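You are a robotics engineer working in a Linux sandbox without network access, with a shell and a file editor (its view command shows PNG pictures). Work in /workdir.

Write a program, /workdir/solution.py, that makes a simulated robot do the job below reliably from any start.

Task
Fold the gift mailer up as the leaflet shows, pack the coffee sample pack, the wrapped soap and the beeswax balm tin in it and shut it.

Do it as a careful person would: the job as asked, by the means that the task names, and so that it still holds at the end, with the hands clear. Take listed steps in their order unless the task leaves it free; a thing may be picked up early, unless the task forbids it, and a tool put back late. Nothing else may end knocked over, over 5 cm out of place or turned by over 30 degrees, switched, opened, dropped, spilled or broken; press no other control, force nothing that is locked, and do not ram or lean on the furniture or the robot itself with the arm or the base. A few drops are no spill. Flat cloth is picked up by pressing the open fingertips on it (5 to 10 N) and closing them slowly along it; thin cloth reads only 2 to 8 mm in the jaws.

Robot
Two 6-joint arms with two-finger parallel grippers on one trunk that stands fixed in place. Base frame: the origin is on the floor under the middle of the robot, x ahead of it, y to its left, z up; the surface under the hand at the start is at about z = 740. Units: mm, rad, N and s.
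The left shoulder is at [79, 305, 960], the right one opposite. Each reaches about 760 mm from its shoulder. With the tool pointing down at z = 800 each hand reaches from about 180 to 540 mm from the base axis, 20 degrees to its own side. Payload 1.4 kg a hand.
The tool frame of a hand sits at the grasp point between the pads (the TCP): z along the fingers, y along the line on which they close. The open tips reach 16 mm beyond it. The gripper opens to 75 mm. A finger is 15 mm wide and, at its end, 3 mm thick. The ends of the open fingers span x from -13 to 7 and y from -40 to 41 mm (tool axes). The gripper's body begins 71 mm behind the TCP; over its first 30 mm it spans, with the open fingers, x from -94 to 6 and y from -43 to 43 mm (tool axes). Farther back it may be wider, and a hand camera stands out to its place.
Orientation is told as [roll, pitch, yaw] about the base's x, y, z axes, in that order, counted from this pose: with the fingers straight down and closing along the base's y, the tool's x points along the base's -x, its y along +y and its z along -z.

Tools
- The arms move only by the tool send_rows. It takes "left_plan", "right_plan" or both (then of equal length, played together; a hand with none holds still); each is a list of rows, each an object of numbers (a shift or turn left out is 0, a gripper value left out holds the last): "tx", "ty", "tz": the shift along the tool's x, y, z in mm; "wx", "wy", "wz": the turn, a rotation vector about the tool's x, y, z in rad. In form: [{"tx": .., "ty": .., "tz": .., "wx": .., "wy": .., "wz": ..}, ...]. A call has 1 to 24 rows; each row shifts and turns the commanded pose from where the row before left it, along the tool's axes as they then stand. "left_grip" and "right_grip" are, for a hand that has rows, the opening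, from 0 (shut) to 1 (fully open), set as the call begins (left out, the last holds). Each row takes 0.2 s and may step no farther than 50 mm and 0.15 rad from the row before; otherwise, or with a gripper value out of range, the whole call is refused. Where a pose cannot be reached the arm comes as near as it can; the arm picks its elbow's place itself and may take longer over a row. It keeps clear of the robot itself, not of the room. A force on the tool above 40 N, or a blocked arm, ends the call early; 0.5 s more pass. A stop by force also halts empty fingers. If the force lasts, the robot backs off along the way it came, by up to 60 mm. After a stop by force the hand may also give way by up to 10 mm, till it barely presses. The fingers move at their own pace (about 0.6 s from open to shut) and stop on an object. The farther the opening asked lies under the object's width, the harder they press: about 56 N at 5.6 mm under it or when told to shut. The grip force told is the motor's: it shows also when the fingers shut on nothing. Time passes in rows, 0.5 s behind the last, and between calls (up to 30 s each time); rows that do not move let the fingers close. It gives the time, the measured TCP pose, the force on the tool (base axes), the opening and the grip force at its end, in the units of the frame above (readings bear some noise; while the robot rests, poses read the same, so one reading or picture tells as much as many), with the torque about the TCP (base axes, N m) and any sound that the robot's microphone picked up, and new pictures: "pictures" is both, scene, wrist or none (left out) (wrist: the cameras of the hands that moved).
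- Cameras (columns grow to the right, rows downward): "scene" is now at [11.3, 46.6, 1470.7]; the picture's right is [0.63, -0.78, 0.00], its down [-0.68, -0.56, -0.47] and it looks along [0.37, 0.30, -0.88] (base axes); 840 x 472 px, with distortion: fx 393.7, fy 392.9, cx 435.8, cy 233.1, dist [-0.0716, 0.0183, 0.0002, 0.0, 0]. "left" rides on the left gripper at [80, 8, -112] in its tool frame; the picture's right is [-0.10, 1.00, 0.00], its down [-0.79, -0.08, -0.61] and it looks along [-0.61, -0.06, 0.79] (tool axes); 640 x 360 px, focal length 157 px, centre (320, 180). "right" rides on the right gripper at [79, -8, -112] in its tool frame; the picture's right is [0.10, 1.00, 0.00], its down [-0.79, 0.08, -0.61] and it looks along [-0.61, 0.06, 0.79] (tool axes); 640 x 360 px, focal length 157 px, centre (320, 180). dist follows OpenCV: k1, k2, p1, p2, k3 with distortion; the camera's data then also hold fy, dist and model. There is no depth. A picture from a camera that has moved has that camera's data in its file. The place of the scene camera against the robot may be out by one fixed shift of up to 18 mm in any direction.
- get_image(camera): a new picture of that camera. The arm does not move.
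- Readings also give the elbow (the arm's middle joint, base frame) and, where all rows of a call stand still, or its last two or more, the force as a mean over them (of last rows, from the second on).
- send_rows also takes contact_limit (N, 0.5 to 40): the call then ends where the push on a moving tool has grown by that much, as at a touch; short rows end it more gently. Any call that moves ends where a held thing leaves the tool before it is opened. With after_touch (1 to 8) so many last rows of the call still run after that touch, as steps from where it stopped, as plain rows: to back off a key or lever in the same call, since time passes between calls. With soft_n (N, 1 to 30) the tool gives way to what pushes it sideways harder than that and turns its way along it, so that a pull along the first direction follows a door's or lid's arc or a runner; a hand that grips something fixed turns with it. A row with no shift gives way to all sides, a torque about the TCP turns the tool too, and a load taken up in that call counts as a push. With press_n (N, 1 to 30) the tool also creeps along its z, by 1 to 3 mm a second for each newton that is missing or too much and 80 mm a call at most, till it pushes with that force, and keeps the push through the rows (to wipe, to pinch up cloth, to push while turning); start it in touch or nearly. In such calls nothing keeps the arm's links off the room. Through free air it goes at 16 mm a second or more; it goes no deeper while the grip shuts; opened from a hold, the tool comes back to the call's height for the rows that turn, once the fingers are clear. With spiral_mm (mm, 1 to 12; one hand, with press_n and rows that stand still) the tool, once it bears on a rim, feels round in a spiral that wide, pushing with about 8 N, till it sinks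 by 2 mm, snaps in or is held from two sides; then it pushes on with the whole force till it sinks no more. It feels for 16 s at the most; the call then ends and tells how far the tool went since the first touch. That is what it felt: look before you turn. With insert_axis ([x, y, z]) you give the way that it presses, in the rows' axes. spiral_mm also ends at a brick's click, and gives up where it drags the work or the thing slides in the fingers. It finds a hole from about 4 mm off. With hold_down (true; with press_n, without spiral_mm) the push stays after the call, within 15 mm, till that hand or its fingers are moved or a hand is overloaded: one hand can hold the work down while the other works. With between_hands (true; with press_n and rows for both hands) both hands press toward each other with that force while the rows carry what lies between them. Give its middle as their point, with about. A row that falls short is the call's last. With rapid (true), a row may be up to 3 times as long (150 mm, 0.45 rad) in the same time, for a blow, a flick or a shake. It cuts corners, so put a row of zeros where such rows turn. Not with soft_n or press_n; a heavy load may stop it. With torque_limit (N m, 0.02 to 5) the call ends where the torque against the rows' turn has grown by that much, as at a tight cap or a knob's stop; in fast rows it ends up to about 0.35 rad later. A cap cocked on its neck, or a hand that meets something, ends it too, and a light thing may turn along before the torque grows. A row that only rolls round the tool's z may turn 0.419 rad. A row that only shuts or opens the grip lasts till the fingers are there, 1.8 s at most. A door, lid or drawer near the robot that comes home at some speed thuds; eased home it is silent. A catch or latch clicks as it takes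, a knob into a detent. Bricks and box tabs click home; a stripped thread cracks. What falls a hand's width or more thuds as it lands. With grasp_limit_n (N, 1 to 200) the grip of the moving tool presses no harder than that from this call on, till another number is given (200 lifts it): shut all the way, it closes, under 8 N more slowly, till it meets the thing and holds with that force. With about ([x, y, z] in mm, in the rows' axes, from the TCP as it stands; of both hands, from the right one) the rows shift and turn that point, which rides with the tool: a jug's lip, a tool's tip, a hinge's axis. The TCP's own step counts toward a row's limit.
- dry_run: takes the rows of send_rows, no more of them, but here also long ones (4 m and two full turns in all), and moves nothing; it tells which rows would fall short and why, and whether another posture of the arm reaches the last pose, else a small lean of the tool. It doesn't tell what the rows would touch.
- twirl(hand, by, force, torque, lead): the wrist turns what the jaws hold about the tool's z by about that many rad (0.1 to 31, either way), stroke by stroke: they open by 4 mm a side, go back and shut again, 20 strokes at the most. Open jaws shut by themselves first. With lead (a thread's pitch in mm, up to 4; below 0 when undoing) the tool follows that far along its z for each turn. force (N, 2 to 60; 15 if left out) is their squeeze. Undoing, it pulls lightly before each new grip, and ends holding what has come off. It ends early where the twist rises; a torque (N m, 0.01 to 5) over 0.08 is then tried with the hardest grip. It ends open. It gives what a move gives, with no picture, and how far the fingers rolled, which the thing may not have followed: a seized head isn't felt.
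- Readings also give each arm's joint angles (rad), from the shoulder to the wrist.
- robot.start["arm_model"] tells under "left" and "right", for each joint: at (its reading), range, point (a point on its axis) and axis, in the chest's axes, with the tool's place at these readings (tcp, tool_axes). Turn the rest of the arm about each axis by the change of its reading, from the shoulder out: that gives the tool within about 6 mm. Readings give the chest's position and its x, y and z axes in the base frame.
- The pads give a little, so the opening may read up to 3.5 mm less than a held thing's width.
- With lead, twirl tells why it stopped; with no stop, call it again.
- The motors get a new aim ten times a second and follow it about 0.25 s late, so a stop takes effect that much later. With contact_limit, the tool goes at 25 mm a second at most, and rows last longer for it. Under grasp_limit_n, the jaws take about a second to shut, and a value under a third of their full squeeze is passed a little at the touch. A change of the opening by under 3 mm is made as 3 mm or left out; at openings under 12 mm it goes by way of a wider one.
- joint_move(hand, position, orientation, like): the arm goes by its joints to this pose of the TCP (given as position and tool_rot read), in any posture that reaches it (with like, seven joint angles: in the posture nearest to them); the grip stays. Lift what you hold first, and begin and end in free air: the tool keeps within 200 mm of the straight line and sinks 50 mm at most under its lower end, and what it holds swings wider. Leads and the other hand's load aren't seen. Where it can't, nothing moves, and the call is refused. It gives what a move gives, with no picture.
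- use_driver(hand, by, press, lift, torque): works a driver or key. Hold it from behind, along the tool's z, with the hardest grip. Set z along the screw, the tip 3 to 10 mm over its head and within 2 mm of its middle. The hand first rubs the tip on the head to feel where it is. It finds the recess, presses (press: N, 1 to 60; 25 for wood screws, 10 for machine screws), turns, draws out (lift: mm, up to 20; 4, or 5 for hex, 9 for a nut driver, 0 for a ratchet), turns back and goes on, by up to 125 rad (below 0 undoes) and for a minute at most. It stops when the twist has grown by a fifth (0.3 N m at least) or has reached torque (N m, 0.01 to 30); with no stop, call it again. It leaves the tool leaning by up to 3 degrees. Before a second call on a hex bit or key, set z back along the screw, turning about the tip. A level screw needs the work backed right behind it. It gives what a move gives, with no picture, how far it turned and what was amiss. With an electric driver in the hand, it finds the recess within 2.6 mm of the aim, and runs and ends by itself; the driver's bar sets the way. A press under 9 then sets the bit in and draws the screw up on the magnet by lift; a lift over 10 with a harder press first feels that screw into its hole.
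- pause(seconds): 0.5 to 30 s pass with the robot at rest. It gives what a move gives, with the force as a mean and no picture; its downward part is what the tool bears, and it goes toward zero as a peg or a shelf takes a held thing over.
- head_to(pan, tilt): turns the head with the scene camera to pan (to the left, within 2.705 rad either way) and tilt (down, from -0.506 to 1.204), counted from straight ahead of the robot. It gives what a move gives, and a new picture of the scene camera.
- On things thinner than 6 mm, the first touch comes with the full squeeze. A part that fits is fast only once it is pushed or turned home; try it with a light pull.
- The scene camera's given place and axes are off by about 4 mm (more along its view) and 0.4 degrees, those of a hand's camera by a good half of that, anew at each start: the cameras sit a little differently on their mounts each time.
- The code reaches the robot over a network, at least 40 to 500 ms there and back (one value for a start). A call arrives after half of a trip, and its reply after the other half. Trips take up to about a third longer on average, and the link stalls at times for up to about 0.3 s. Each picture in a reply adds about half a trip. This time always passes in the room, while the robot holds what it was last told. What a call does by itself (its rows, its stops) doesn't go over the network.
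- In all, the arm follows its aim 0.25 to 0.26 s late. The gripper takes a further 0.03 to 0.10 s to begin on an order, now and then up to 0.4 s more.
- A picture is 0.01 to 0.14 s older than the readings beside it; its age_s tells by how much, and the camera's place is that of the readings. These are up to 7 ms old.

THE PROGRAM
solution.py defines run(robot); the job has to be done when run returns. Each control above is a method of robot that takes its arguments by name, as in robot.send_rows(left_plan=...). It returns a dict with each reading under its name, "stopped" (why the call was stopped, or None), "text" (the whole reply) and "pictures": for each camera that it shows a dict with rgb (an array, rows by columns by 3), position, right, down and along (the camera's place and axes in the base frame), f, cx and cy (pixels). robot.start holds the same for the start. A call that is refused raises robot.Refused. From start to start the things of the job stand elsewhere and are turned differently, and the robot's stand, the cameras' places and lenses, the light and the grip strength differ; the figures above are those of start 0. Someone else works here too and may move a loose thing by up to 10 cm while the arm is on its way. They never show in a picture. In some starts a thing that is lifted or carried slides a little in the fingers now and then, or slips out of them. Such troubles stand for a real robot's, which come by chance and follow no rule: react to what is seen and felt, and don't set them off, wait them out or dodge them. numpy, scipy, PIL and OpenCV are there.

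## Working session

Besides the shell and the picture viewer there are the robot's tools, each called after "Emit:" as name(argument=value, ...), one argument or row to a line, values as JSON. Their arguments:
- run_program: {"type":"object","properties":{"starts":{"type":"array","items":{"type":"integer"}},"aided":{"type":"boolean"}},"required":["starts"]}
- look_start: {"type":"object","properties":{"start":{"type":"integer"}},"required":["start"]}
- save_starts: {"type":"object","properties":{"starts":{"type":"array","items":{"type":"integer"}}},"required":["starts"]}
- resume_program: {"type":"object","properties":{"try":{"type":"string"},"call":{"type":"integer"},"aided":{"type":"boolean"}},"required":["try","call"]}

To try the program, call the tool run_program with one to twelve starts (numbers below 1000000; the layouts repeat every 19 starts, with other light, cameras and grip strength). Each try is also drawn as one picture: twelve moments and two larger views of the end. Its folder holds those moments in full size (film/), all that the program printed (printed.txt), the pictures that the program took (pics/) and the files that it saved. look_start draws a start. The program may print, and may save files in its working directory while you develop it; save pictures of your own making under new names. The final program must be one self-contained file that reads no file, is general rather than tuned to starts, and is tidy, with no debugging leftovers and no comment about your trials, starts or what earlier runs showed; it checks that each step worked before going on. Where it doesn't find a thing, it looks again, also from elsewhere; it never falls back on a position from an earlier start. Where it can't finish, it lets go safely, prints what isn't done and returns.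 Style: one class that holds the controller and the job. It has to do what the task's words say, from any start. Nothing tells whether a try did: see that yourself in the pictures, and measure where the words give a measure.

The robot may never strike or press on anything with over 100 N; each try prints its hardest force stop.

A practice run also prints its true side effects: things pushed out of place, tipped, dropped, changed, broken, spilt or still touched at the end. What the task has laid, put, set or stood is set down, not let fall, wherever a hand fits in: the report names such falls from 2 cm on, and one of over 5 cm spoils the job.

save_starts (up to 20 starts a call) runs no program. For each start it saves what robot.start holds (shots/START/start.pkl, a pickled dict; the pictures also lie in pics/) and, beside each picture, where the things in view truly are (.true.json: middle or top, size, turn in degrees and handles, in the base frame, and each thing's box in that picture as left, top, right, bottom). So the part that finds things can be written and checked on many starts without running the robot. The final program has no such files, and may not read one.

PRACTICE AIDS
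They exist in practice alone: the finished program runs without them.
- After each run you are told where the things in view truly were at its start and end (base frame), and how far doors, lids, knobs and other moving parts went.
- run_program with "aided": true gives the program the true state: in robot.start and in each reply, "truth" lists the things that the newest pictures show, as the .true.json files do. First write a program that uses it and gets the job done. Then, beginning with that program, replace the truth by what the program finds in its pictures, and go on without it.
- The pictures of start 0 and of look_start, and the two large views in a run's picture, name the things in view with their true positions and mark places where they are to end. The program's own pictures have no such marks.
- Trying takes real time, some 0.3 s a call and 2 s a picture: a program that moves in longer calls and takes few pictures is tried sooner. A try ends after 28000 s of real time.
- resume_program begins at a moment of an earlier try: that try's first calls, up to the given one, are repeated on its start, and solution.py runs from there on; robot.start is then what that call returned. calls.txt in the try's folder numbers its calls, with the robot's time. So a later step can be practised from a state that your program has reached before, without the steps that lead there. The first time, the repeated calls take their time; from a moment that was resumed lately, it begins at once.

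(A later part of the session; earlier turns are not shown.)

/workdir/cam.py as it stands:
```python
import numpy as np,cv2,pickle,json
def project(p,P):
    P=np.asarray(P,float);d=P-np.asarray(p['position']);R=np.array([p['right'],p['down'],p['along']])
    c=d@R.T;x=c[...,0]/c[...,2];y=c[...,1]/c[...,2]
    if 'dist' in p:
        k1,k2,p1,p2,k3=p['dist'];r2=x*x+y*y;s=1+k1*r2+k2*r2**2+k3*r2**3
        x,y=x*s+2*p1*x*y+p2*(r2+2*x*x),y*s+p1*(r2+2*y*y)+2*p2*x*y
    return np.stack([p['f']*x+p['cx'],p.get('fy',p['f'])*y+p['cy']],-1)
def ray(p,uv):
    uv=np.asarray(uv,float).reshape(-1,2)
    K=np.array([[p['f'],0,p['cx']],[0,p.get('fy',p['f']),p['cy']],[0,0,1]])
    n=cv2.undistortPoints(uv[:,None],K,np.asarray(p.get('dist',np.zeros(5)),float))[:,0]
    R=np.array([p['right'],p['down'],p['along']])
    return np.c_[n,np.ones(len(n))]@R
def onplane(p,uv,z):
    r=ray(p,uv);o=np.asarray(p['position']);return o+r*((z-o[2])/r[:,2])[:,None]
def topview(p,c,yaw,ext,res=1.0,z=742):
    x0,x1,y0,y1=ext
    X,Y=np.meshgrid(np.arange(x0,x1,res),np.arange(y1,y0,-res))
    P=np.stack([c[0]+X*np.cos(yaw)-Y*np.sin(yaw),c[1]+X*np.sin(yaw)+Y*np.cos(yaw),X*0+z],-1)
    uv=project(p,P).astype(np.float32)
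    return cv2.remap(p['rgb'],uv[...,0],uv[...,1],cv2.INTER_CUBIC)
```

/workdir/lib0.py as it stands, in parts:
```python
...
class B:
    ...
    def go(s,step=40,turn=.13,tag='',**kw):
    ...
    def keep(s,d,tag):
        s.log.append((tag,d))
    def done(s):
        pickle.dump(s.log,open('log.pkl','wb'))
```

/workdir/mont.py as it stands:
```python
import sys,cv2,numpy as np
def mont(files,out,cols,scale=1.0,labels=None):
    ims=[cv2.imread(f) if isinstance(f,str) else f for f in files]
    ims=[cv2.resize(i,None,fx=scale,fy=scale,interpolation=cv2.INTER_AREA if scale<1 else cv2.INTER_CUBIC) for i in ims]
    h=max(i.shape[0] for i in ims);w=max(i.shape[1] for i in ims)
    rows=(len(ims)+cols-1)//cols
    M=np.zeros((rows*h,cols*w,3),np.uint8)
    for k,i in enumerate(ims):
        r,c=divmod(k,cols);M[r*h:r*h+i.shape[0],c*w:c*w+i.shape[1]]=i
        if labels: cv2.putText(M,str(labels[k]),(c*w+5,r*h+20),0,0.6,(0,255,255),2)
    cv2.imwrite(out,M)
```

```bash
cd /workdir; ls runs/002_start11 runs/002_start11/*/; cut -c1-400 runs/002_start11/printed.txt | head -60; head -5 runs/002_start11/calls.txt | cut -c1-300; ls
```

```text
runs/002_start11:
calls.txt
film
film.png
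log.pkl
pics
printed.txt
solution.py

runs/002_start11/film/:
00_0s.png
01_0s.png
02_4s.png
03_4s.png
04_10s.png
05_10s.png
06_16s.png
07_16s.png
08_21s.png
09_21s.png
10_21s.png
11_21s.png

runs/002_start11/pics/:
000_left.json
000_left.png
000_right.json
000_right.png
000_scene.json
000_scene.png
004_scene.json
004_scene.png
008_left.json
008_left.png
009_left.json
009_left.png
011_left.json
011_left.png
012_left.json
012_left.png
013_left.json
013_left.png
015_left.json
015_left.png
016_left.json
016_left.png
017_left.json
017_left.png
018_left.json
018_left.png
018_scene.json
018_scene.png
dict_keys(['stopped', 'text', 't', 'left_position', 'left_tool_rot', 'left_force', 'left_wrist_torque', 'left_opening', 'left_grip_force', 'left_joint angles', 'left_elbow', 'right_position', 'right_tool_rot', 'right_force', 'right_wrist_torque', 'right_opening', 'right_grip_force', 'right_joint angles', 'right_elbow', 'chest position', 'chest axes', 'head pan, tilt', 'truth', 'pictures', 'arm_mod
still t=0.8 left cmd [ 293.6  265.8 1017.5] err [-0.1  0.3  0. ] rot [0. 0. 0.] F [ 0.3  0.  -0.6] op 75.0 
still t=1.6 left cmd [ 293.6  265.8 1017.5] err [-0.1  0.3  0. ] rot [0. 0. 0.] F [0.3 0.4 0.8] op 75.0 
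still t=2.4 left cmd [ 293.6  265.8 1017.5] err [-0.1  0.3  0. ] rot [0. 0. 0.] F [ 0.5  0.2 -1.3] op 75.0 
away t=4.4 left cmd [ 330.  520. 1000.] err [-2.3 -1.1  1.2] rot [0.2 0.1 0.1] F [-5.3 -3.9 -3.5] op 75.0 
t: 4.4
left_position: [327.7, 518.9, 1001.2]
left_tool_rot: [0.004, 0.0, 0.302]
left_force: [-5.3, -3.9, -3.5]
left_wrist_torque: [0.04, 0.01, 0.02]
left_opening: 75.0
left_grip_force: 0.2
left_joint angles: [-0.642, 0.466, 0.0, 1.162, 1.511, 1.574, -0.34]
left_elbow: [171.0, 383.1, 1196.0]
right_position: [300.5, -389.6, 949.7]
right_tool_rot: [-0.012, 0.012, 0.0]
right_force: [-0.5, -0.7, -0.4]
right_wrist_torque: [0.01, -0.01, -0.01]
right_opening: 75.0
right_grip_force: 0.0
right_joint angles: [-0.297, 0.115, 0.0, 1.826, 1.21, 1.587, -0.297]
right_elbow: [107.9, -315.1, 1222.0]
left joints allow a turn about the tool's z of: [1.745, -2.443]
chest position: [0.0, 0.0, 960.1]
chest axes: [[1.0, 0.0, 0.0], [0.0, 1.0, 0.0001], [0.0, -0.0001, 1.0]]
head pan, tilt: [0.216, 0.998]
dict_keys(['stopped', 'text', 't', 'left_position', 'left_tool_rot', 'left_force', 'left_wrist_torque', 'left_opening', 'left_grip_force', 'left_joint angles', 'left_elbow', 'right_position', 'right_tool_rot', 'right_force', 'right_wrist_torque', 'right_opening', 'right_grip_force', 'right_joint angles', 'right_elbow', "left joints allow a turn about the tool's z of", 'chest position', 'chest axes
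still t=5.2 left cmd [ 330.  520. 1000.] err [-2.  -0.8  1.2] rot [ 0.3 -0.   0.1] F [-1.1 -1.7 -1. ] op 75.0 
still t=6.0 left cmd [ 330.  520. 1000.] err [-2.  -0.7  1.2] rot [ 0.3 -0.   0.1] F [-1.7 -1.  -0.3] op 75.0 
m t=7.9 left cmd [420. 340. 900.] err [-1.2 -0.1  1.3] rot [-0.1  0.   0. ] F [3.4 0.3 1.1] op 75.0 
blank t=9.2 left cmd [420. 340. 830.] err [0.6 0.8 0.3] rot [-0.4 -0.4  0.1] F [-7.8 -0.3  0. ] op 75.0 
blank t=10.4 left cmd [420. 440. 800.] err [-1.1 -0.3 -0.8] rot [0.3 0.5 0.3] F [ 6.4  1.6 -1.5] op 75.0 
blank t=11.8 left cmd [380. 300. 790.] err [ 0.4  0.3 -2.6] rot [0.  0.3 0. ] F [ 6.   0.7 -1. ] op 75.0 
leaf t=14.1 left cmd [ 500.  300. 1000.] err [-1.1 -1.5  0. ] rot [ 0.1 -0.3  0. ] F [-6.2  0.1 -2.6] op 75.0 
leaf t=15.9 left cmd [ 660.  300. 1020.] err [-2.5  0.1 -0.6] rot [0.1 0.3 0.1] F [-8.  -1.  -3.4] op 75.0 
leaf t=16.9 left cmd [ 700.  350. 1020.] err [-2.1 -5.3 11.6] rot [ 0.1 -2.4  0.3] F [-2.  -0.6 -0.6] op 75.0 
leaf t=18.1 left cmd [ 700.  200. 1020.] err [-6.1 37.7 -2.5] rot [-0.  -0.2 -0.4] F [-3.8  0.  -0.6] op 75.0 
leaf t=19.6 left cmd [680. 200. 900.] err [-5.5 40.5  1.6] rot [-0.1 -0.3 -0.4] F [ 5.4 -1.   0.2] op 75.0 
leaf t=21.0 left cmd [680. 350. 900.] err [-5.7 43.3  2.3] rot [ 0.1 -0.8  0.5] F [-7.9 -1.1  0.1] op 75.0 
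{'stopped': None, 'text': 'left hand would fall short: row 1 (row 1: the arm is stretched; short by 207.0 mm and 0.0 rad; no clear posture reaches the last pose from here)', 'left hand would fall short': 'row 1 (row 1: the arm is stretched; short by 207.0 mm and 0.0 rad; no clear posture reaches the last pose from here)', 'truth': [{'name': 'gift mailer', 'centre': [392.0, 343.0, 741.0], 'size': [
1 0.8 s send_rows
2 1.6 s send_rows
3 2.4 s send_rows
4 4.4 s send_rows
5 5.2 s send_rows
cam.py
e1.py
geo.py
lib0.py
mont.py
pics
runs
shots
solution.py
start0
v
```

```bash
cd /workdir; python3 -c "
from mont import *
import pickle
L=pickle.load(open('runs/002_start11/log.pkl','rb'))
for t,d in L[-4:-2]: print(d['text'][:700]);print('--')
P='runs/002_start11/pics/'
mont([cv2.imread(P+f'{i:03d}_left.png')[::-1,::-1] for i in [13,15,16,18]],'v/a.png',2,1.5)
mont([cv2.imread(P+f'{i:03d}_left.png')[::-1,::-1] for i in [8,9,11]]+[cv2.imread(P+'004_scene.png')[60:420,100:740]],'v/b.png',2,1.3)
"
```

```text
t: 16.9
left_position: [697.9, 344.7, 1031.6]
left_tool_rot: [0.003, -0.942, 0.002]
left_force: [-2.0, -0.6, -0.6]
left_wrist_torque: [-0.03, -0.08, 0.08]
left_opening: 75.0
left_grip_force: 0.1
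left_joint angles: [-0.082, 1.005, 0.0, 0.367, 0.829, 1.51, -0.047]
left_elbow: [302.0, 320.0, 1101.0]
left hand out of reach, approached as far as the arm can: row 2 (row 2: the arm is stretched; short by 7.0 mm and 0.0 rad)
right_position: [300.4, -389.7, 949.9]
right_tool_rot: [-0.012, 0.012, 0.0]
right_force: [-0.3, -0.4, -0.5]
right_wrist_torque: [0.02, 0.0, 0.02]
right_opening: 75.0
right_grip_force: 0.0
right_joint angles: [-0.297, 0.115, 0.0, 1.826, 1.21, 1.587, -0.297]
right_elbow: [107.9, -
--
t: 18.1
left_position: [693.9, 237.7, 1017.5]
left_tool_rot: [-0.001, -0.904, -0.007]
left_force: [-3.8, 0.0, -0.6]
left_wrist_torque: [-0.03, -0.01, -0.11]
left_opening: 75.0
left_grip_force: 0.0
left_joint angles: [0.115, 1.035, 0.0, 0.34, 0.864, 1.653, 0.066]
left_elbow: [305.1, 272.0, 1095.0]
left hand out of reach, approached as far as the arm can: row 3 (row 3: the arm is stretched; short by 10.0 mm and 0.0 rad)
right_position: [300.2, -390.2, 949.9]
right_tool_rot: [-0.012, 0.012, -0.002]
right_force: [0.5, 0.4, -0.2]
right_wrist_torque: [-0.02, 0.01, -0.04]
right_opening: 75.0
right_grip_force: 0.0
right_joint angles: [-0.298, 0.115, 0.0, 1.826, 1.21, 1.587, -0.297]
right_elbow: [107
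--
```

View /workdir/v/a.png

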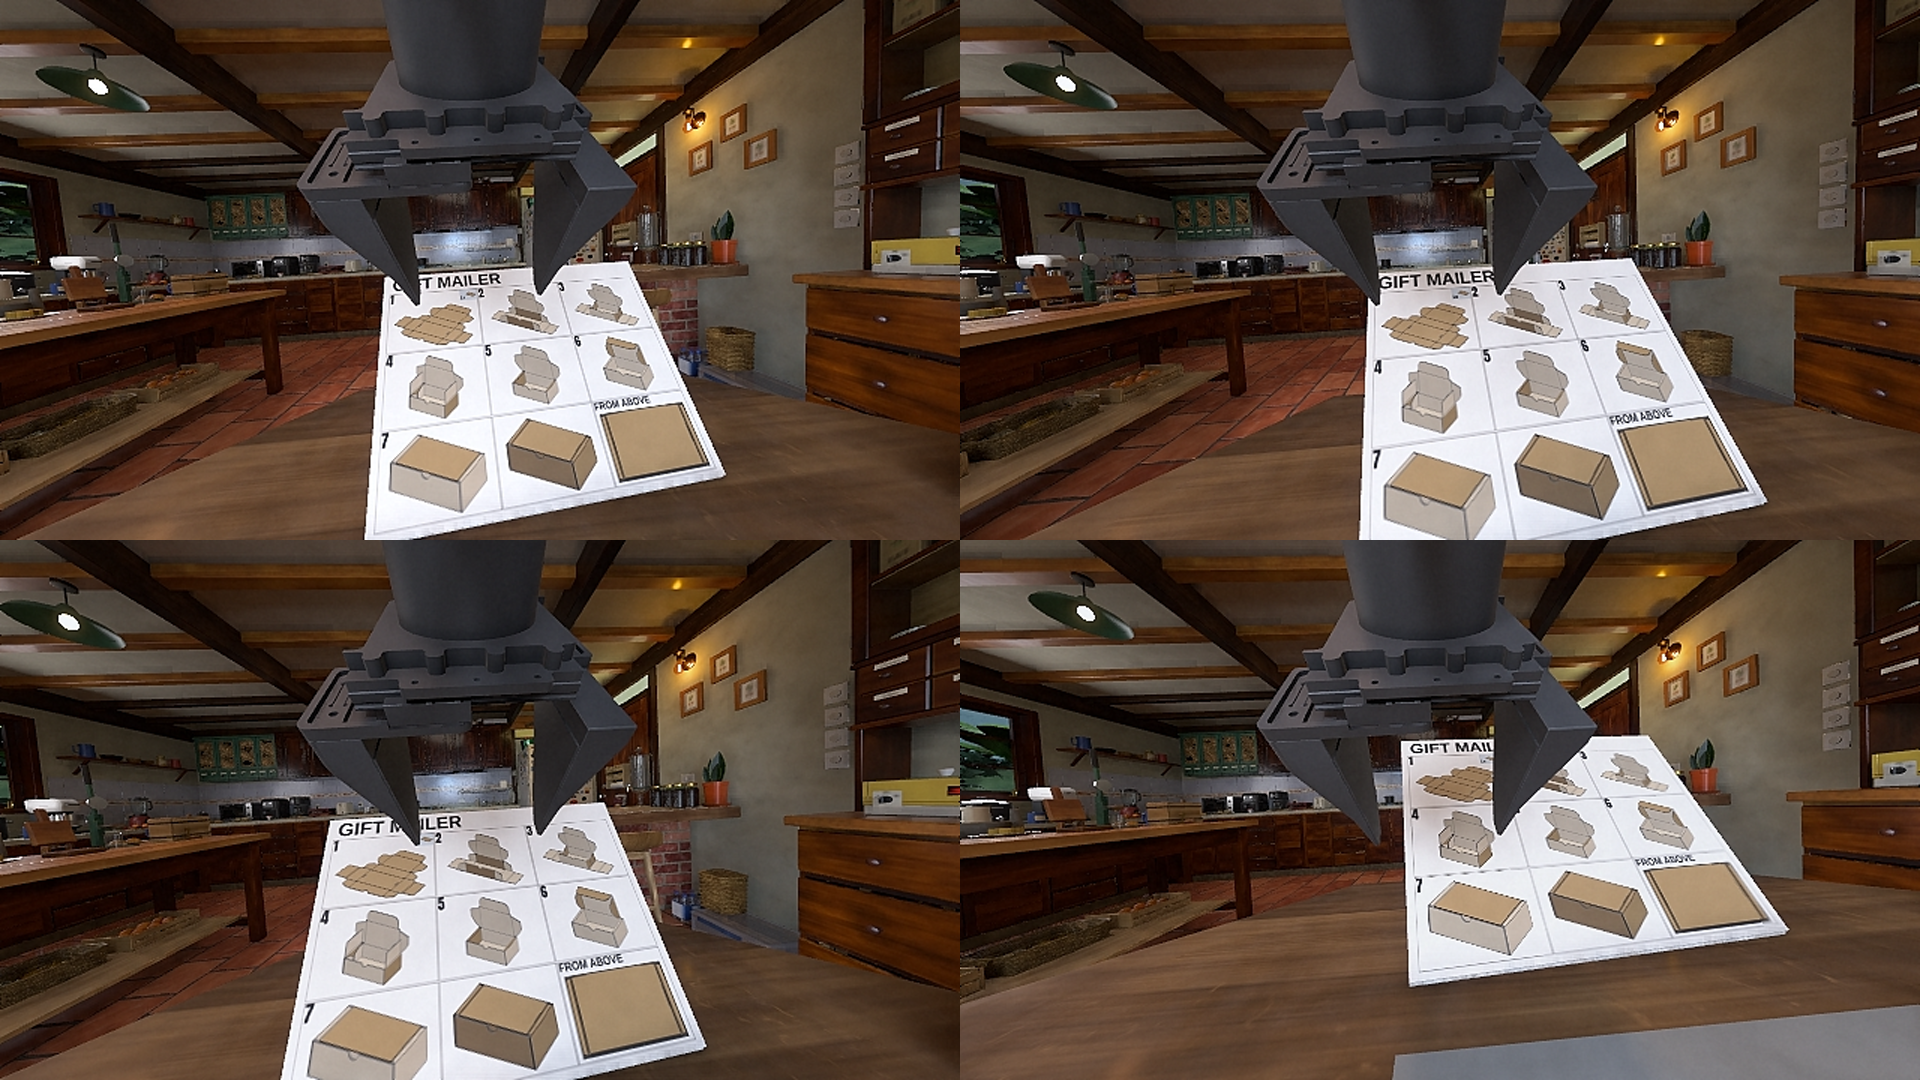

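View /workdir/v/b.png

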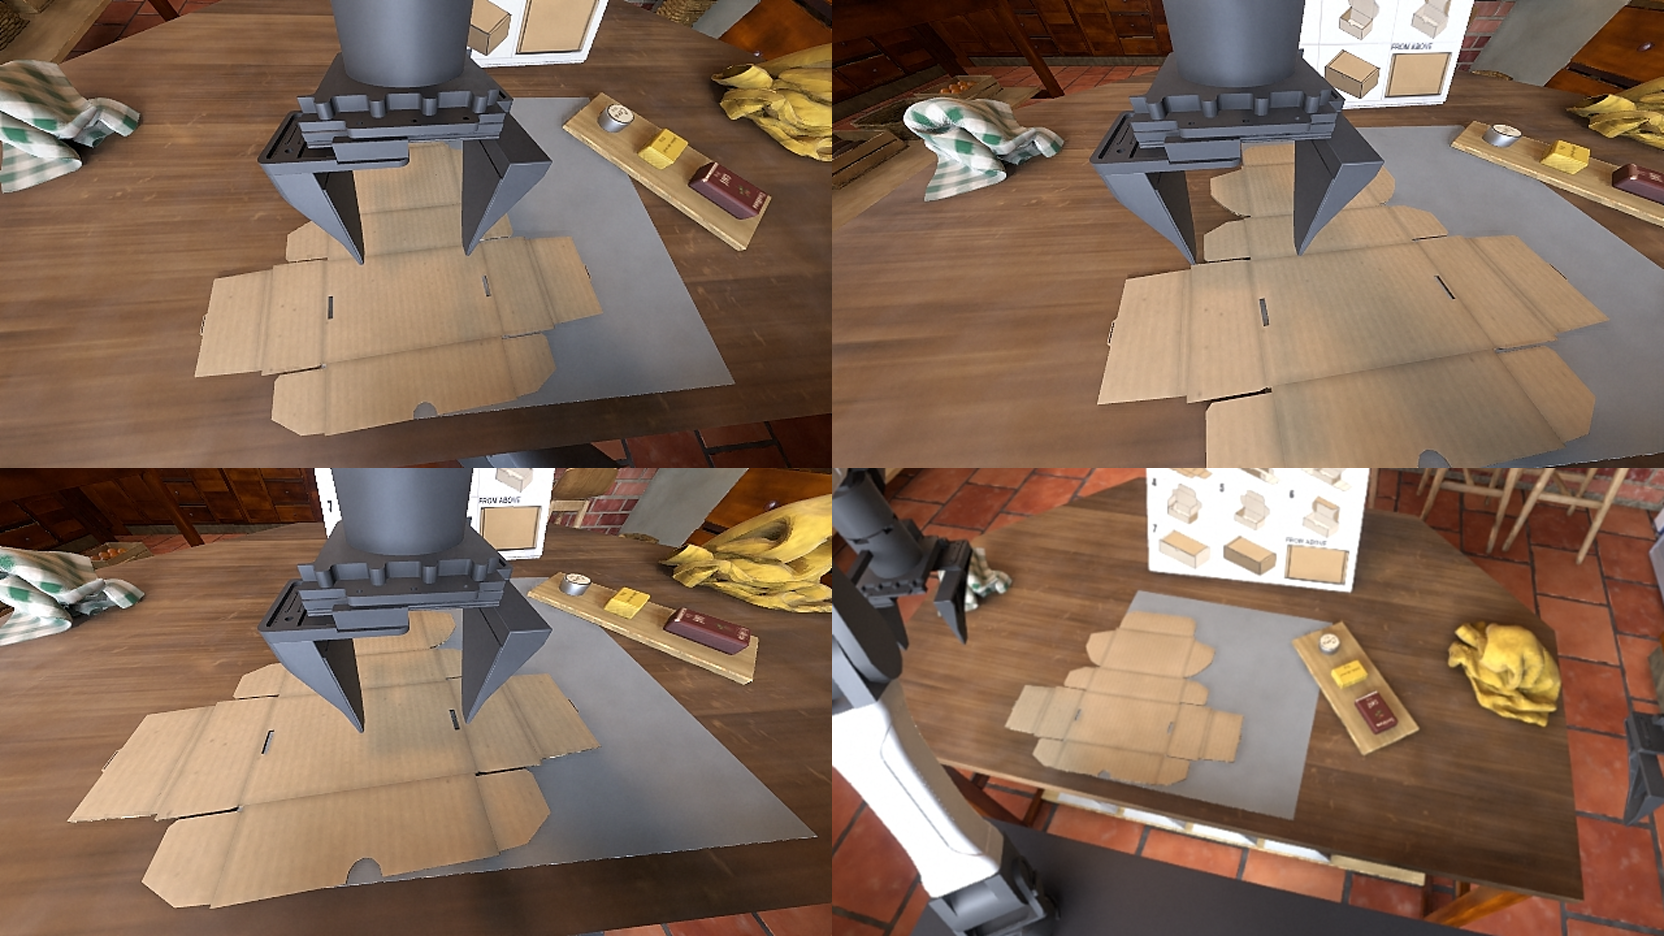

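```bash
cd /workdir; python3 -c "
from mont import *
from cam import *
P='runs/002_start11/pics/'
im=cv2.imread(P+'016_left.png')[::-1,::-1].copy()
im2=cv2.imread(P+'015_left.png')[::-1,::-1].copy()
a=cv2.resize(im[175:360,190:480],None,fx=4,fy=4,interpolation=cv2.INTER_LANCZOS4)
b=cv2.resize(im2[170:300,270:500],None,fx=5,fy=5,interpolation=cv2.INTER_LANCZOS4)
mont([a,b],'v/a.png',1)
L=pickle.load(open('runs/002_start11/log.pkl','rb'))
ims=[]
for t,d in L:
    if t=='blank':
        ims.append(topview(d['pictures']['left'],(392,343),np.radians(-86),(-220,220,-120,260),0.7)[...,::-1])
    if t=='away':
        ims.append(topview(d['pictures']['scene'],(392,343),np.radians(-86),(-220,220,-120,260),0.7)[...,::-1])
mont(ims,'v/b.png',2)
"
```

```text
(no output)
```

View /workdir/v/a.png

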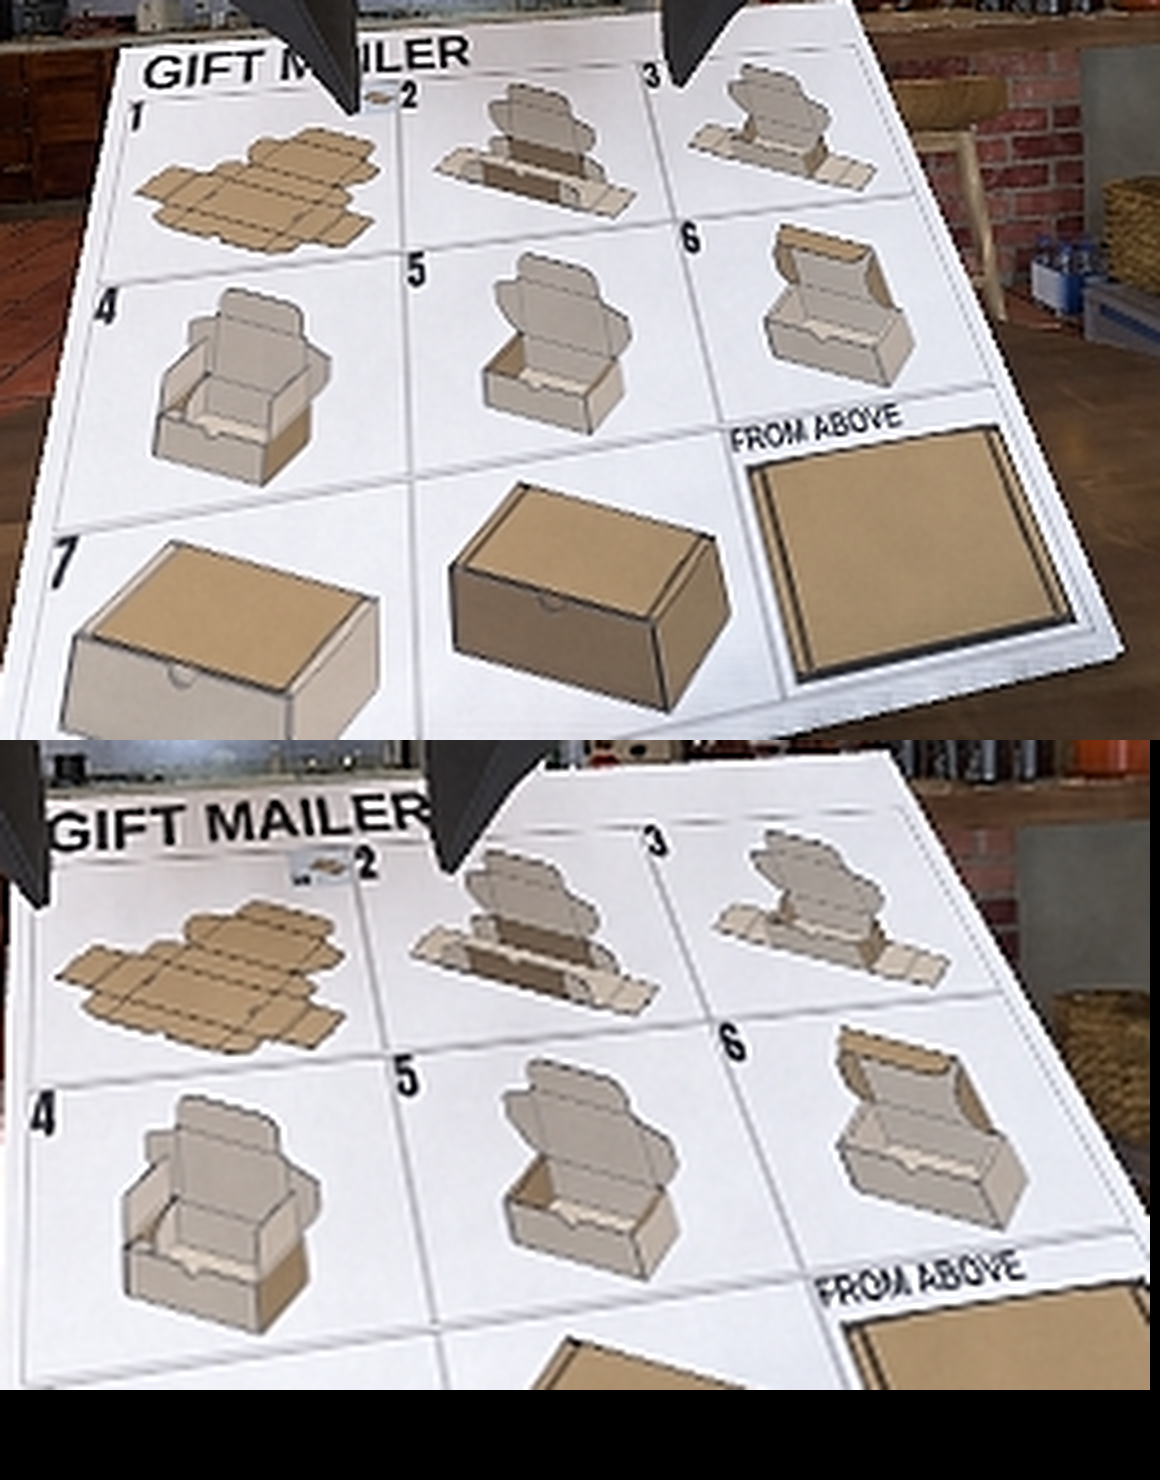

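View /workdir/v/b.png

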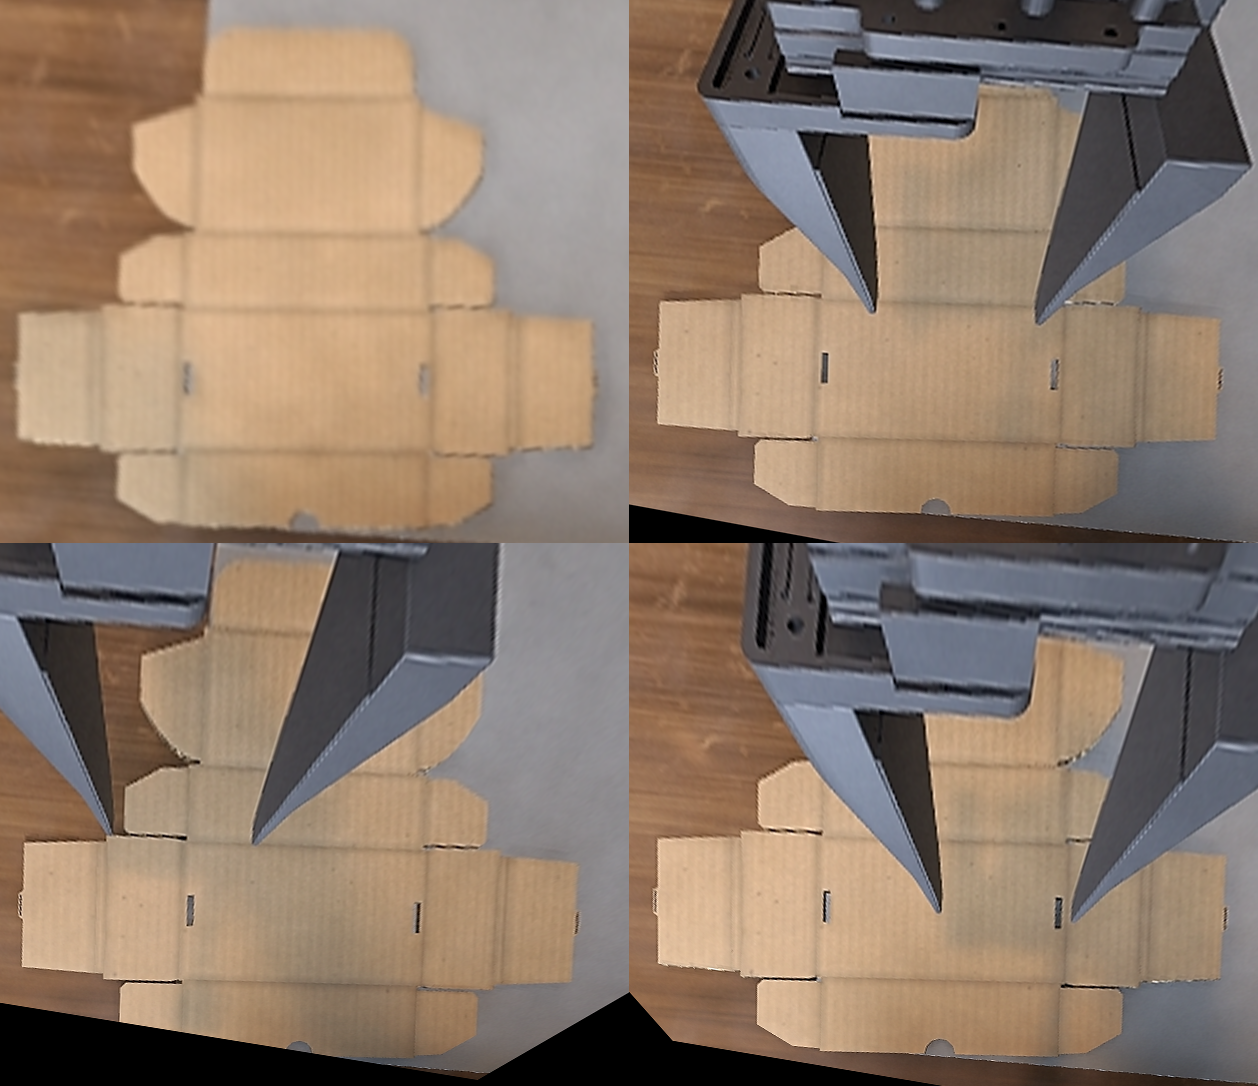

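```bash
cd /workdir; cat > kin.py <<'E'
import numpy as np,pickle
from scipy.spatial.transform import Rotation as Rot
np.set_printoptions(precision=2,suppress=True,linewidth=200)
J=[0,1,3,4,5,6]
def rotm(a,t):
    K=np.array([[0,-a[2],a[1]],[a[2],0,-a[0]],[-a[1],a[0],0]]);return np.eye(3)+np.sin(t)*K+(1-np.cos(t))*K@K
class Chain:
    def __init__(s,m,chest=(0,0,960)):
        s.at=np.array(m['at'])[J];s.rng=np.array(m['range'])[J];s.pt=np.array(m['point'])[J]+chest
        s.ax=np.array(m['axis'])[J];s.ax/=np.linalg.norm(s.ax,axis=1)[:,None]
        s.p=np.array(m['tcp'])+chest;u,_,v=np.linalg.svd(np.array(m['tool_axes']).T);s.R=u@v
    def fk(s,q):
        R=np.eye(3);t=np.zeros(3);P=[];A=[]
        for i in range(6):
            P.append(R@s.pt[i]+t);A.append(R@s.ax[i])
            Ri=rotm(s.ax[i],q[i]-s.at[i]);t=t+R@(s.pt[i]-Ri@s.pt[i]);R=R@Ri
        return R@s.p+t,R@s.R,np.array(P),np.array(A)
    def ik(s,p,R,q=None,it=40):
        q=s.at.copy() if q is None else q.copy()
        for _ in range(it):
            p1,R1,P,A=s.fk(q);e=np.r_[p-p1,200*Rot.from_matrix(R@R1.T).as_rotvec()]
            if np.linalg.norm(e)<.05:break
            Jm=np.r_[np.cross(A,p1-P).T,200*A.T]
            dq=np.linalg.solve(Jm.T@Jm+25*np.eye(6),Jm.T@e);dq*=min(1,.4/np.abs(dq).max())
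            q=np.clip(q+dq,s.rng[:,0],s.rng[:,1])
        return q,np.linalg.norm(e)
if __name__=='__main__':
    for i in (0,11,5):
        st=pickle.load(open(f'shots/{i}/start.pkl','rb'))
        for h in ('left','right'):
            c=Chain(st['arm_model'][h]);p,R,P,A=c.fk(np.array([0,0,np.pi/2,np.pi/2,np.pi/2,0]))
            print(i,h,p,R.ravel());print(P.ravel());print(A.ravel())
    R0=np.diag([-1.,1,-1])
    for tilt in (0,.35,.7,1.0):
        for r in range(150,800,10):
            q,e=c.ik(np.array([60+r,-300,760.]),Rot.from_euler('y',-tilt).as_matrix()@R0)
            if e<1: print(r,end=' ')
        print('tilt',tilt)
E
python3 kin.py
```

```text
0 left [ 280.98  300.05 1043.64] [-1. -0.  0. -0.  1. -0. -0. -0. -1.]
[  60.    300.    919.1    80.01  299.99  960.     80.    299.96 1224.04  324.96  300.06 1284.02  364.48  300.02 1210.02  325.04  299.99 1174.72]
[ 0.  0. -1. -0.  1.  0. -0.  1. -0. -0.  1. -0.  1.  0.  0. -0.  0.  1.]
0 right [ 281.03 -300.02 1043.73] [-1.  0. -0.  0.  1. -0.  0. -0. -1.]
[  60.   -300.    919.1    80.03 -299.96  960.     80.05 -299.94 1223.99  325.08 -300.03 1283.95  364.57 -300.03 1209.93  325.02 -300.02 1174.65]
[ 0.  0.  1.  0.  1.  0.  0.  1. -0.  0.  1. -0. -1.  0.  0. -0. -0. -1.]
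11 left [ 281.    300.01 1043.67] [-1. -0. -0. -0.  1.  0.  0.  0. -1.]
[  60.    300.    919.1    79.96  300.    960.     80.02  299.96 1223.96  324.96  300.02 1283.95  364.51  300.   1209.96  324.98  300.07 1174.65]
[ 0.  0. -1. -0.  1.  0. -0.  1.  0. -0.  1. -0.  1.  0. -0.  0. -0.  1.]
11 right [ 281.02 -299.96 1043.73] [-1.  0. -0.  0.  1.  0.  0.  0. -1.]
[  60.   -300.    919.1    79.96 -299.96  960.     80.04 -299.96 1224.06  324.98 -299.96 1284.02  364.54 -299.99 1209.97  324.96 -299.96 1174.71]
[ 0.  0.  1.  0.  1.  0.  0.  1.  0.  0.  1.  0. -1. -0.  0. -0.  0. -1.]
5 left [ 281.04  299.95 1043.68] [-1.  0. -0.  0.  1. -0.  0. -0. -1.]
[  60.    300.    919.1    79.98  299.95  960.     80.04  300.01 1223.98  325.02  299.92 1283.97  364.5   299.97 1210.06  324.99  299.99 1174.67]
[ 0.  0. -1.  0.  1.  0.  0.  1. -0.  0.  1. -0.  1. -0.  0.  0.  0.  1.]
5 right [ 280.95 -299.96 1043.74] [-1.  0. -0.  0.  1.  0.  0.  0. -1.]
[  60.   -300.    919.1    79.98 -299.92  960.     79.95 -299.99 1224.02  324.97 -299.96 1284.01  364.44 -300.04 1210.05  324.96 -299.98 1174.71]
[ 0.  0.  1.  0.  1.  0.  0.  1.  0.  0.  1. -0. -1.  0.  0. -0.  0. -1.]
150 160 170 180 190 200 210 220 230 240 250 260 270 280 290 300 310 320 330 340 350 360 370 380 390 400 410 420 430 440 450 460 470 480 490 tilt 0
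150 160 170 180 190 200 210 220 230 240 250 260 270 280 290 300 310 320 330 340 350 360 370 380 390 400 410 420 430 440 450 460 470 480 490 500 510 520 530 540 550 560 570 tilt 0.35
230 240 250 260 270 280 290 300 310 320 330 340 350 360 370 380 390 400 410 420 430 440 450 460 470 480 490 500 510 520 530 540 550 560 570 580 590 600 610 620 630 640 650 tilt 0.7
290 300 310 320 330 340 350 360 370 380 390 400 410 420 430 440 450 460 470 480 490 500 510 520 530 540 550 560 570 580 590 600 610 620 630 640 650 660 670 680 690 700 710 tilt 1.0
```

```bash
cd /workdir; cat > e2.py <<'E'
def ori(az,tilt,roll=0):
    return Rot.from_euler('z',az,degrees=True).as_matrix()@Rot.from_euler('y',-tilt,degrees=True).as_matrix()@R0@Rot.from_euler('z',roll,degrees=True).as_matrix()
def run(robot):
    b=B(robot)
    # the right hand's camera looks at the left hand
    b.go(left=([400,60,900],ori(0,0)),right=([380,-130,930],ori(75,25)),left_grip=0,right_grip=1,pictures='both',tag='side')
    b.go(left=([400,60,900],ori(0,0)),left_grip=1,tag='side')
    b.keep(robot.get_image(camera='right'),'side')
    b.go(left=([400,60,900],ori(-90,0)),left_grip=1,tag='front')
    b.keep(robot.get_image(camera='right'),'front')
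    b.go(left=b.cmd['left'],left_grip=0,n=4,tag='front')
    b.keep(robot.get_image(camera='right'),'front')
    b.go(left=([400,60,900],ori(-180+20,0)),left_grip=0,tag='side2')
    b.keep(robot.get_image(camera='right'),'side2')
    b.done()
E
cat lib0.py e2.py > solution.py
```

```text
(no output)
```

Emit:
run_program(
  starts=[17],
)

```text
start 17: the program ran to its end; ended at 15 s after 9 calls; force stops 0; side effects: none; picture: runs/003_start17/film.png
truly, at the start (base frame, mm): gift mailer middle [367.0, 133.0, 741.0], turned -81.0 degrees; coffee sample pack middle [437.0, -128.0, 756.0], turned -81.0 degrees; gift mailer inside top [371.0, 134.0, 743.0], turned -81.0 degrees; wrapped soap middle [351.0, -141.0, 756.0], turned -81.0 degrees; beeswax balm tin middle [279.0, -152.0, 756.0], turned -81.0 degrees; goods board middle [363.0, -139.0, 744.0], turned -81.0 degrees; gift mailer front wall middle [293.0, 122.0, 741.0], turned to 0.0 degrees (shut 90.0, open 0.0); gift mailer right inner wall middle [393.0, -39.0, 741.0], turned to 0.0 degrees (shut 90.0, open 0.0); gift mailer right front ear middle [310.0, 17.0, 741.0], turned to -0.0 degrees (shut 90.0, open 0.0); gift mailer right wall top middle [389.0, -10.0, 741.0], turned to -0.0 degrees (shut 90.0, open 0.0); gift mailer left front ear middle [278.0, 227.0, 741.0], turned to -0.0 degrees (shut 90.0, open 0.0); gift mailer right outer wall middle [384.0, 19.0, 741.0], turned to -0.0 degrees (shut 90.0, open 0.0); gift mailer left outer wall middle [349.0, 247.0, 741.0], turned to -0.0 degrees (shut 90.0, open 0.0); gift mailer left wall top middle [345.0, 276.0, 741.0], turned to -0.0 degrees (shut 90.0, open 0.0); gift mailer back wall middle [442.0, 144.0, 741.0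], turned to -0.0 degrees (shut 90.0, open 0.0); gift mailer right back ear middle [456.0, 39.0, 741.0], turned to 0.0 degrees (shut 90.0, open 0.0)
truly, at the end (base frame, mm): gift mailer middle [367.0, 133.0, 741.0], turned -81.0 degrees; coffee sample pack middle [437.0, -128.0, 756.0], turned -81.0 degrees; gift mailer inside top [371.0, 134.0, 743.0], turned -81.0 degrees; wrapped soap middle [351.0, -141.0, 756.0], turned -81.0 degrees; beeswax balm tin middle [279.0, -152.0, 756.0], turned -81.0 degrees; gift mailer right outer wall middle [384.0, 19.0, 741.0], turned to -0.0 degrees (shut 90.0, open 0.0); gift mailer right back ear middle [456.0, 39.0, 741.0], turned to 0.0 degrees (shut 90.0, open 0.0); gift mailer right wall top middle [389.0, -10.0, 741.0], turned to -0.0 degrees (shut 90.0, open 0.0); gift mailer back wall middle [442.0, 144.0, 741.0], turned to -0.0 degrees (shut 90.0, open 0.0); gift mailer right front ear middle [310.0, 17.0, 741.0], turned to -0.0 degrees (shut 90.0, open 0.0); gift mailer right inner wall middle [393.0, -39.0, 741.0], turned to 0.0 degrees (shut 90.0, open 0.0); goods board middle [363.0, -139.0, 744.0], turned -81.0 degrees; gift mailer front wall middle [293.0, 122.0, 741.0], turned to 0.0 degrees (shut 90.0, open 0.0); gift mailer right lid wing middle [530.0, 61.0, 741.0], turned to 0.0 degrees (shut 90.0, open 0.0); gift mailer lid middle [515.0, 156.0, 741.0], turned to -0.0 degrees (shut 90.0, open 0.0); gift mailer left back ear middle [424.0, 249.0, 741.0], turned to 0.0 degrees (shut 90.0, open 0.0)
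truly, parts that move: gift mailer front wall turns from 90 (shut) to 0 (open) degrees: 0 at the start, 0 to 0 on the way, 0 at the end; gift mailer right inner wall turns from 90 (shut) to 0 (open) degrees: 0 at the start, 0 to 0 on the way, 0 at the end; gift mailer right front ear turns from 90 (shut) to 0 (open) degrees: -0 at the start, -0 to -0 on the way, -0 at the end; gift mailer right wall top turns from 90 (shut) to 0 (open) degrees: -0 at the start, -0 to -0 on the way, -0 at the end; gift mailer left front ear turns from 90 (shut) to 0 (open) degrees: -0 at the start, -0 to -0 on the way, -0 at the end; gift mailer right outer wall turns from 90 (shut) to 0 (open) degrees: -0 at the start, -0 to -0 on the way, -0 at the end; gift mailer left outer wall turns from 90 (shut) to 0 (open) degrees: -0 at the start, -0 to -0 on the way, -0 at the end; gift mailer left wall top turns from 90 (shut) to 0 (open) degrees: -0 at the start, -0 to -0 on the way, -0 at the end
side t=2.9 left cmd [400.  60. 900.] err [-0.1 -1.9  1.5] rot [ 0.1 -0.3  0. ] F [-3.   1.3  0.1] op 0.0 
side t=2.9 right cmd [ 380. -130.  930.] err [-0.7  1.2 -0.8] rot [-0.3 -0.1 -0.1] F [3.3 1.4 0.4] op 74.9 
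side t=4.7 left cmd [400.  60. 900.] err [-1.2 -1.3  0.5] rot [ 0.2 -0.1  0.1] F [ 0.  -0.7  0.3] op 74.9 
front t=8.4 left cmd [400.  60. 900.] err [-0.6  0.6 -1.8] rot [0.3 0.3 0.5] F [ 4.3 -3.7  1.4] op 74.9 
front t=10.8 left cmd [400.  60. 900.] err [-0.8 -0.1 -0.6] rot [0.1 0.1 0.2] F [0.9 0.3 0.3] op 0.0 
side2 t=14.0 left cmd [400.  60. 900.] err [-1.  -0.5 -3.3] rot [0.3 0.2 1.6] F [ 4.7 -3.2  1.1] op 0.0
```

```bash
cd /workdir; python3 -c "
from mont import *
from cam import *
from lib0 import rpy
L=pickle.load(open('runs/003_start17/log.pkl','rb'))
ims=[]
for t,d in L:
    if 'right' in d['pictures']:
        p=d['pictures']['right']
        # view on the vertical plane through the left TCP, facing the camera
        X,Z=np.meshgrid(np.arange(-150,150,.6),np.arange(200,-30,-.6))
        P=np.stack([400+X,60+0*X,900+Z],-1)
        uv=project(p,P).astype(np.float32);im=cv2.remap(p['rgb'],uv[...,0],uv[...,1],cv2.INTER_CUBIC)[...,::-1]
        im=(255*(im/255.)**.6).astype(np.uint8)
        ims.append(im)
mont(ims,'v/a.png',3)
im=cv2.imread('runs/003_start17/film.png');print(im.shape);print(cv2.imread('runs/003_start17/film/00_0s.png').shape)
cv2.imwrite('v/b.png',cv2.resize(im,None,fx=.6,fy=.6,interpolation=cv2.INTER_AREA))
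"
```

```text
(1000, 1280, 3)
(400, 640, 3)
```

View /workdir/v/a.png

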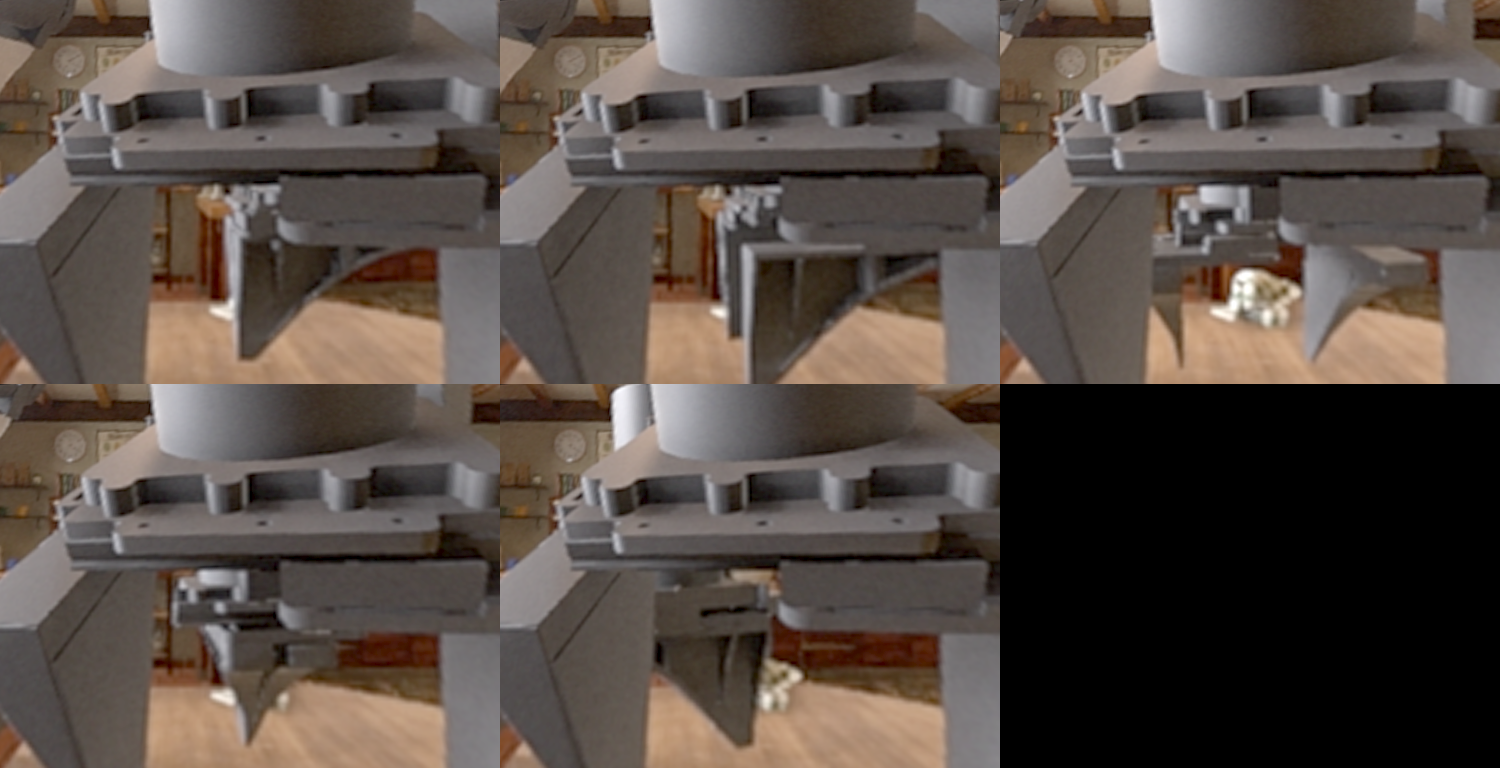

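View /workdir/v/b.png

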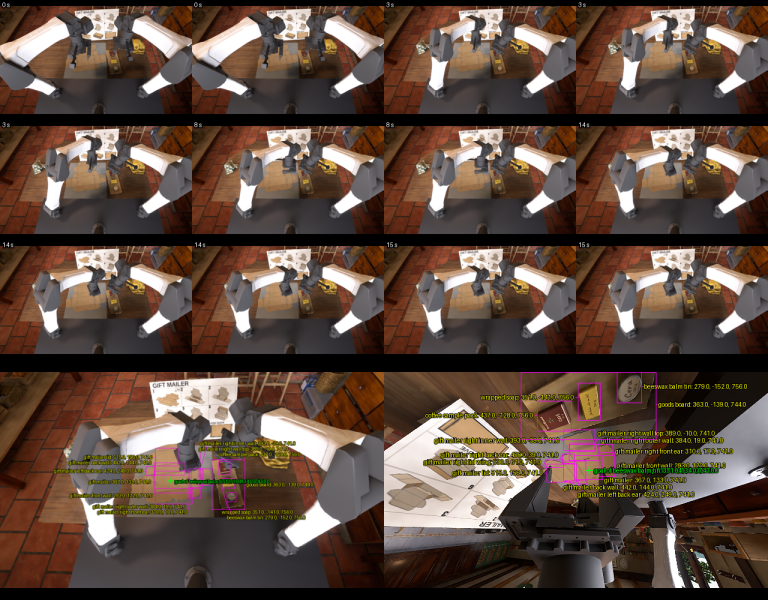

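```bash
cd /workdir; cat >> lib0.py <<'E'
def ori(az,tilt,roll=0):
    return Rot.from_euler('z',az,degrees=True).as_matrix()@Rot.from_euler('y',-tilt,degrees=True).as_matrix()@R0@Rot.from_euler('z',roll,degrees=True).as_matrix()
E
cat > e2.py <<'E'
def run(robot):
    b=B(robot)
    b.go(left=([400,60,850],ori(0,0)),right=([360,-140,975],ori(80,20)),left_grip=0,right_grip=1,pictures='wrist',tag='side')
    b.go(left=([400,60,850],ori(-90,0)),left_grip=0,tag='front')
    b.keep(robot.get_image(camera='right'),'front')
    b.go(left=b.cmd['left'],left_grip=1,n=4,tag='front')
    b.keep(robot.get_image(camera='right'),'front')
    b.go(right=([300,-400,950],ori(0,0)),tag='away')
    for p,o in [([400,130,880],(0,0)),([400,130,850],(-30,0)),([380,150,800],(-30,20)),([420,100,800],(-60,20)),([420,100,800],(-60,30,60)),([420,100,800],(-60,30,-60)),([330,200,800],(-20,0,0)),([330,200,820],(-20,-20,0)),([450,200,820],(-20,10,90)),([450,200,820],(-20,10,0)),([400,200,820],(-20,10,-90)),([400,50,820],(-40,10,0)),([480,50,800],(-40,25,0)),([380,130,780],(-30,0,0))]:
        b.go(left=(p,ori(*o)),pictures='wrist',tag='calL')
    b.go(left=([300,450,950],ori(0,0)),pictures='scene',tag='away')
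    b.go(right=([350,0,950],ori(40,0)),tag='m')
    for p,o in [([380,50,880],(40,0)),([400,100,850],(50,25)),([380,130,800],(55,30)),([350,50,800],(50,10)),([350,50,800],(50,30,60)),([350,50,800],(50,30,-60)),([330,0,800],(50,0,0)),([330,0,820],(50,-20,0)),([420,50,820],(45,20,90)),([420,50,820],(45,20,0)),([400,50,820],(45,20,-90)),([300,100,820],(60,15,0)),([480,50,800],(40,30,0)),([380,100,780],(50,20,0))]:
        b.go(right=(p,ori(*o)),pictures='wrist',tag='calR')
    b.done()
E
cat lib0.py e2.py > solution.py
```

```text
(no output)
```

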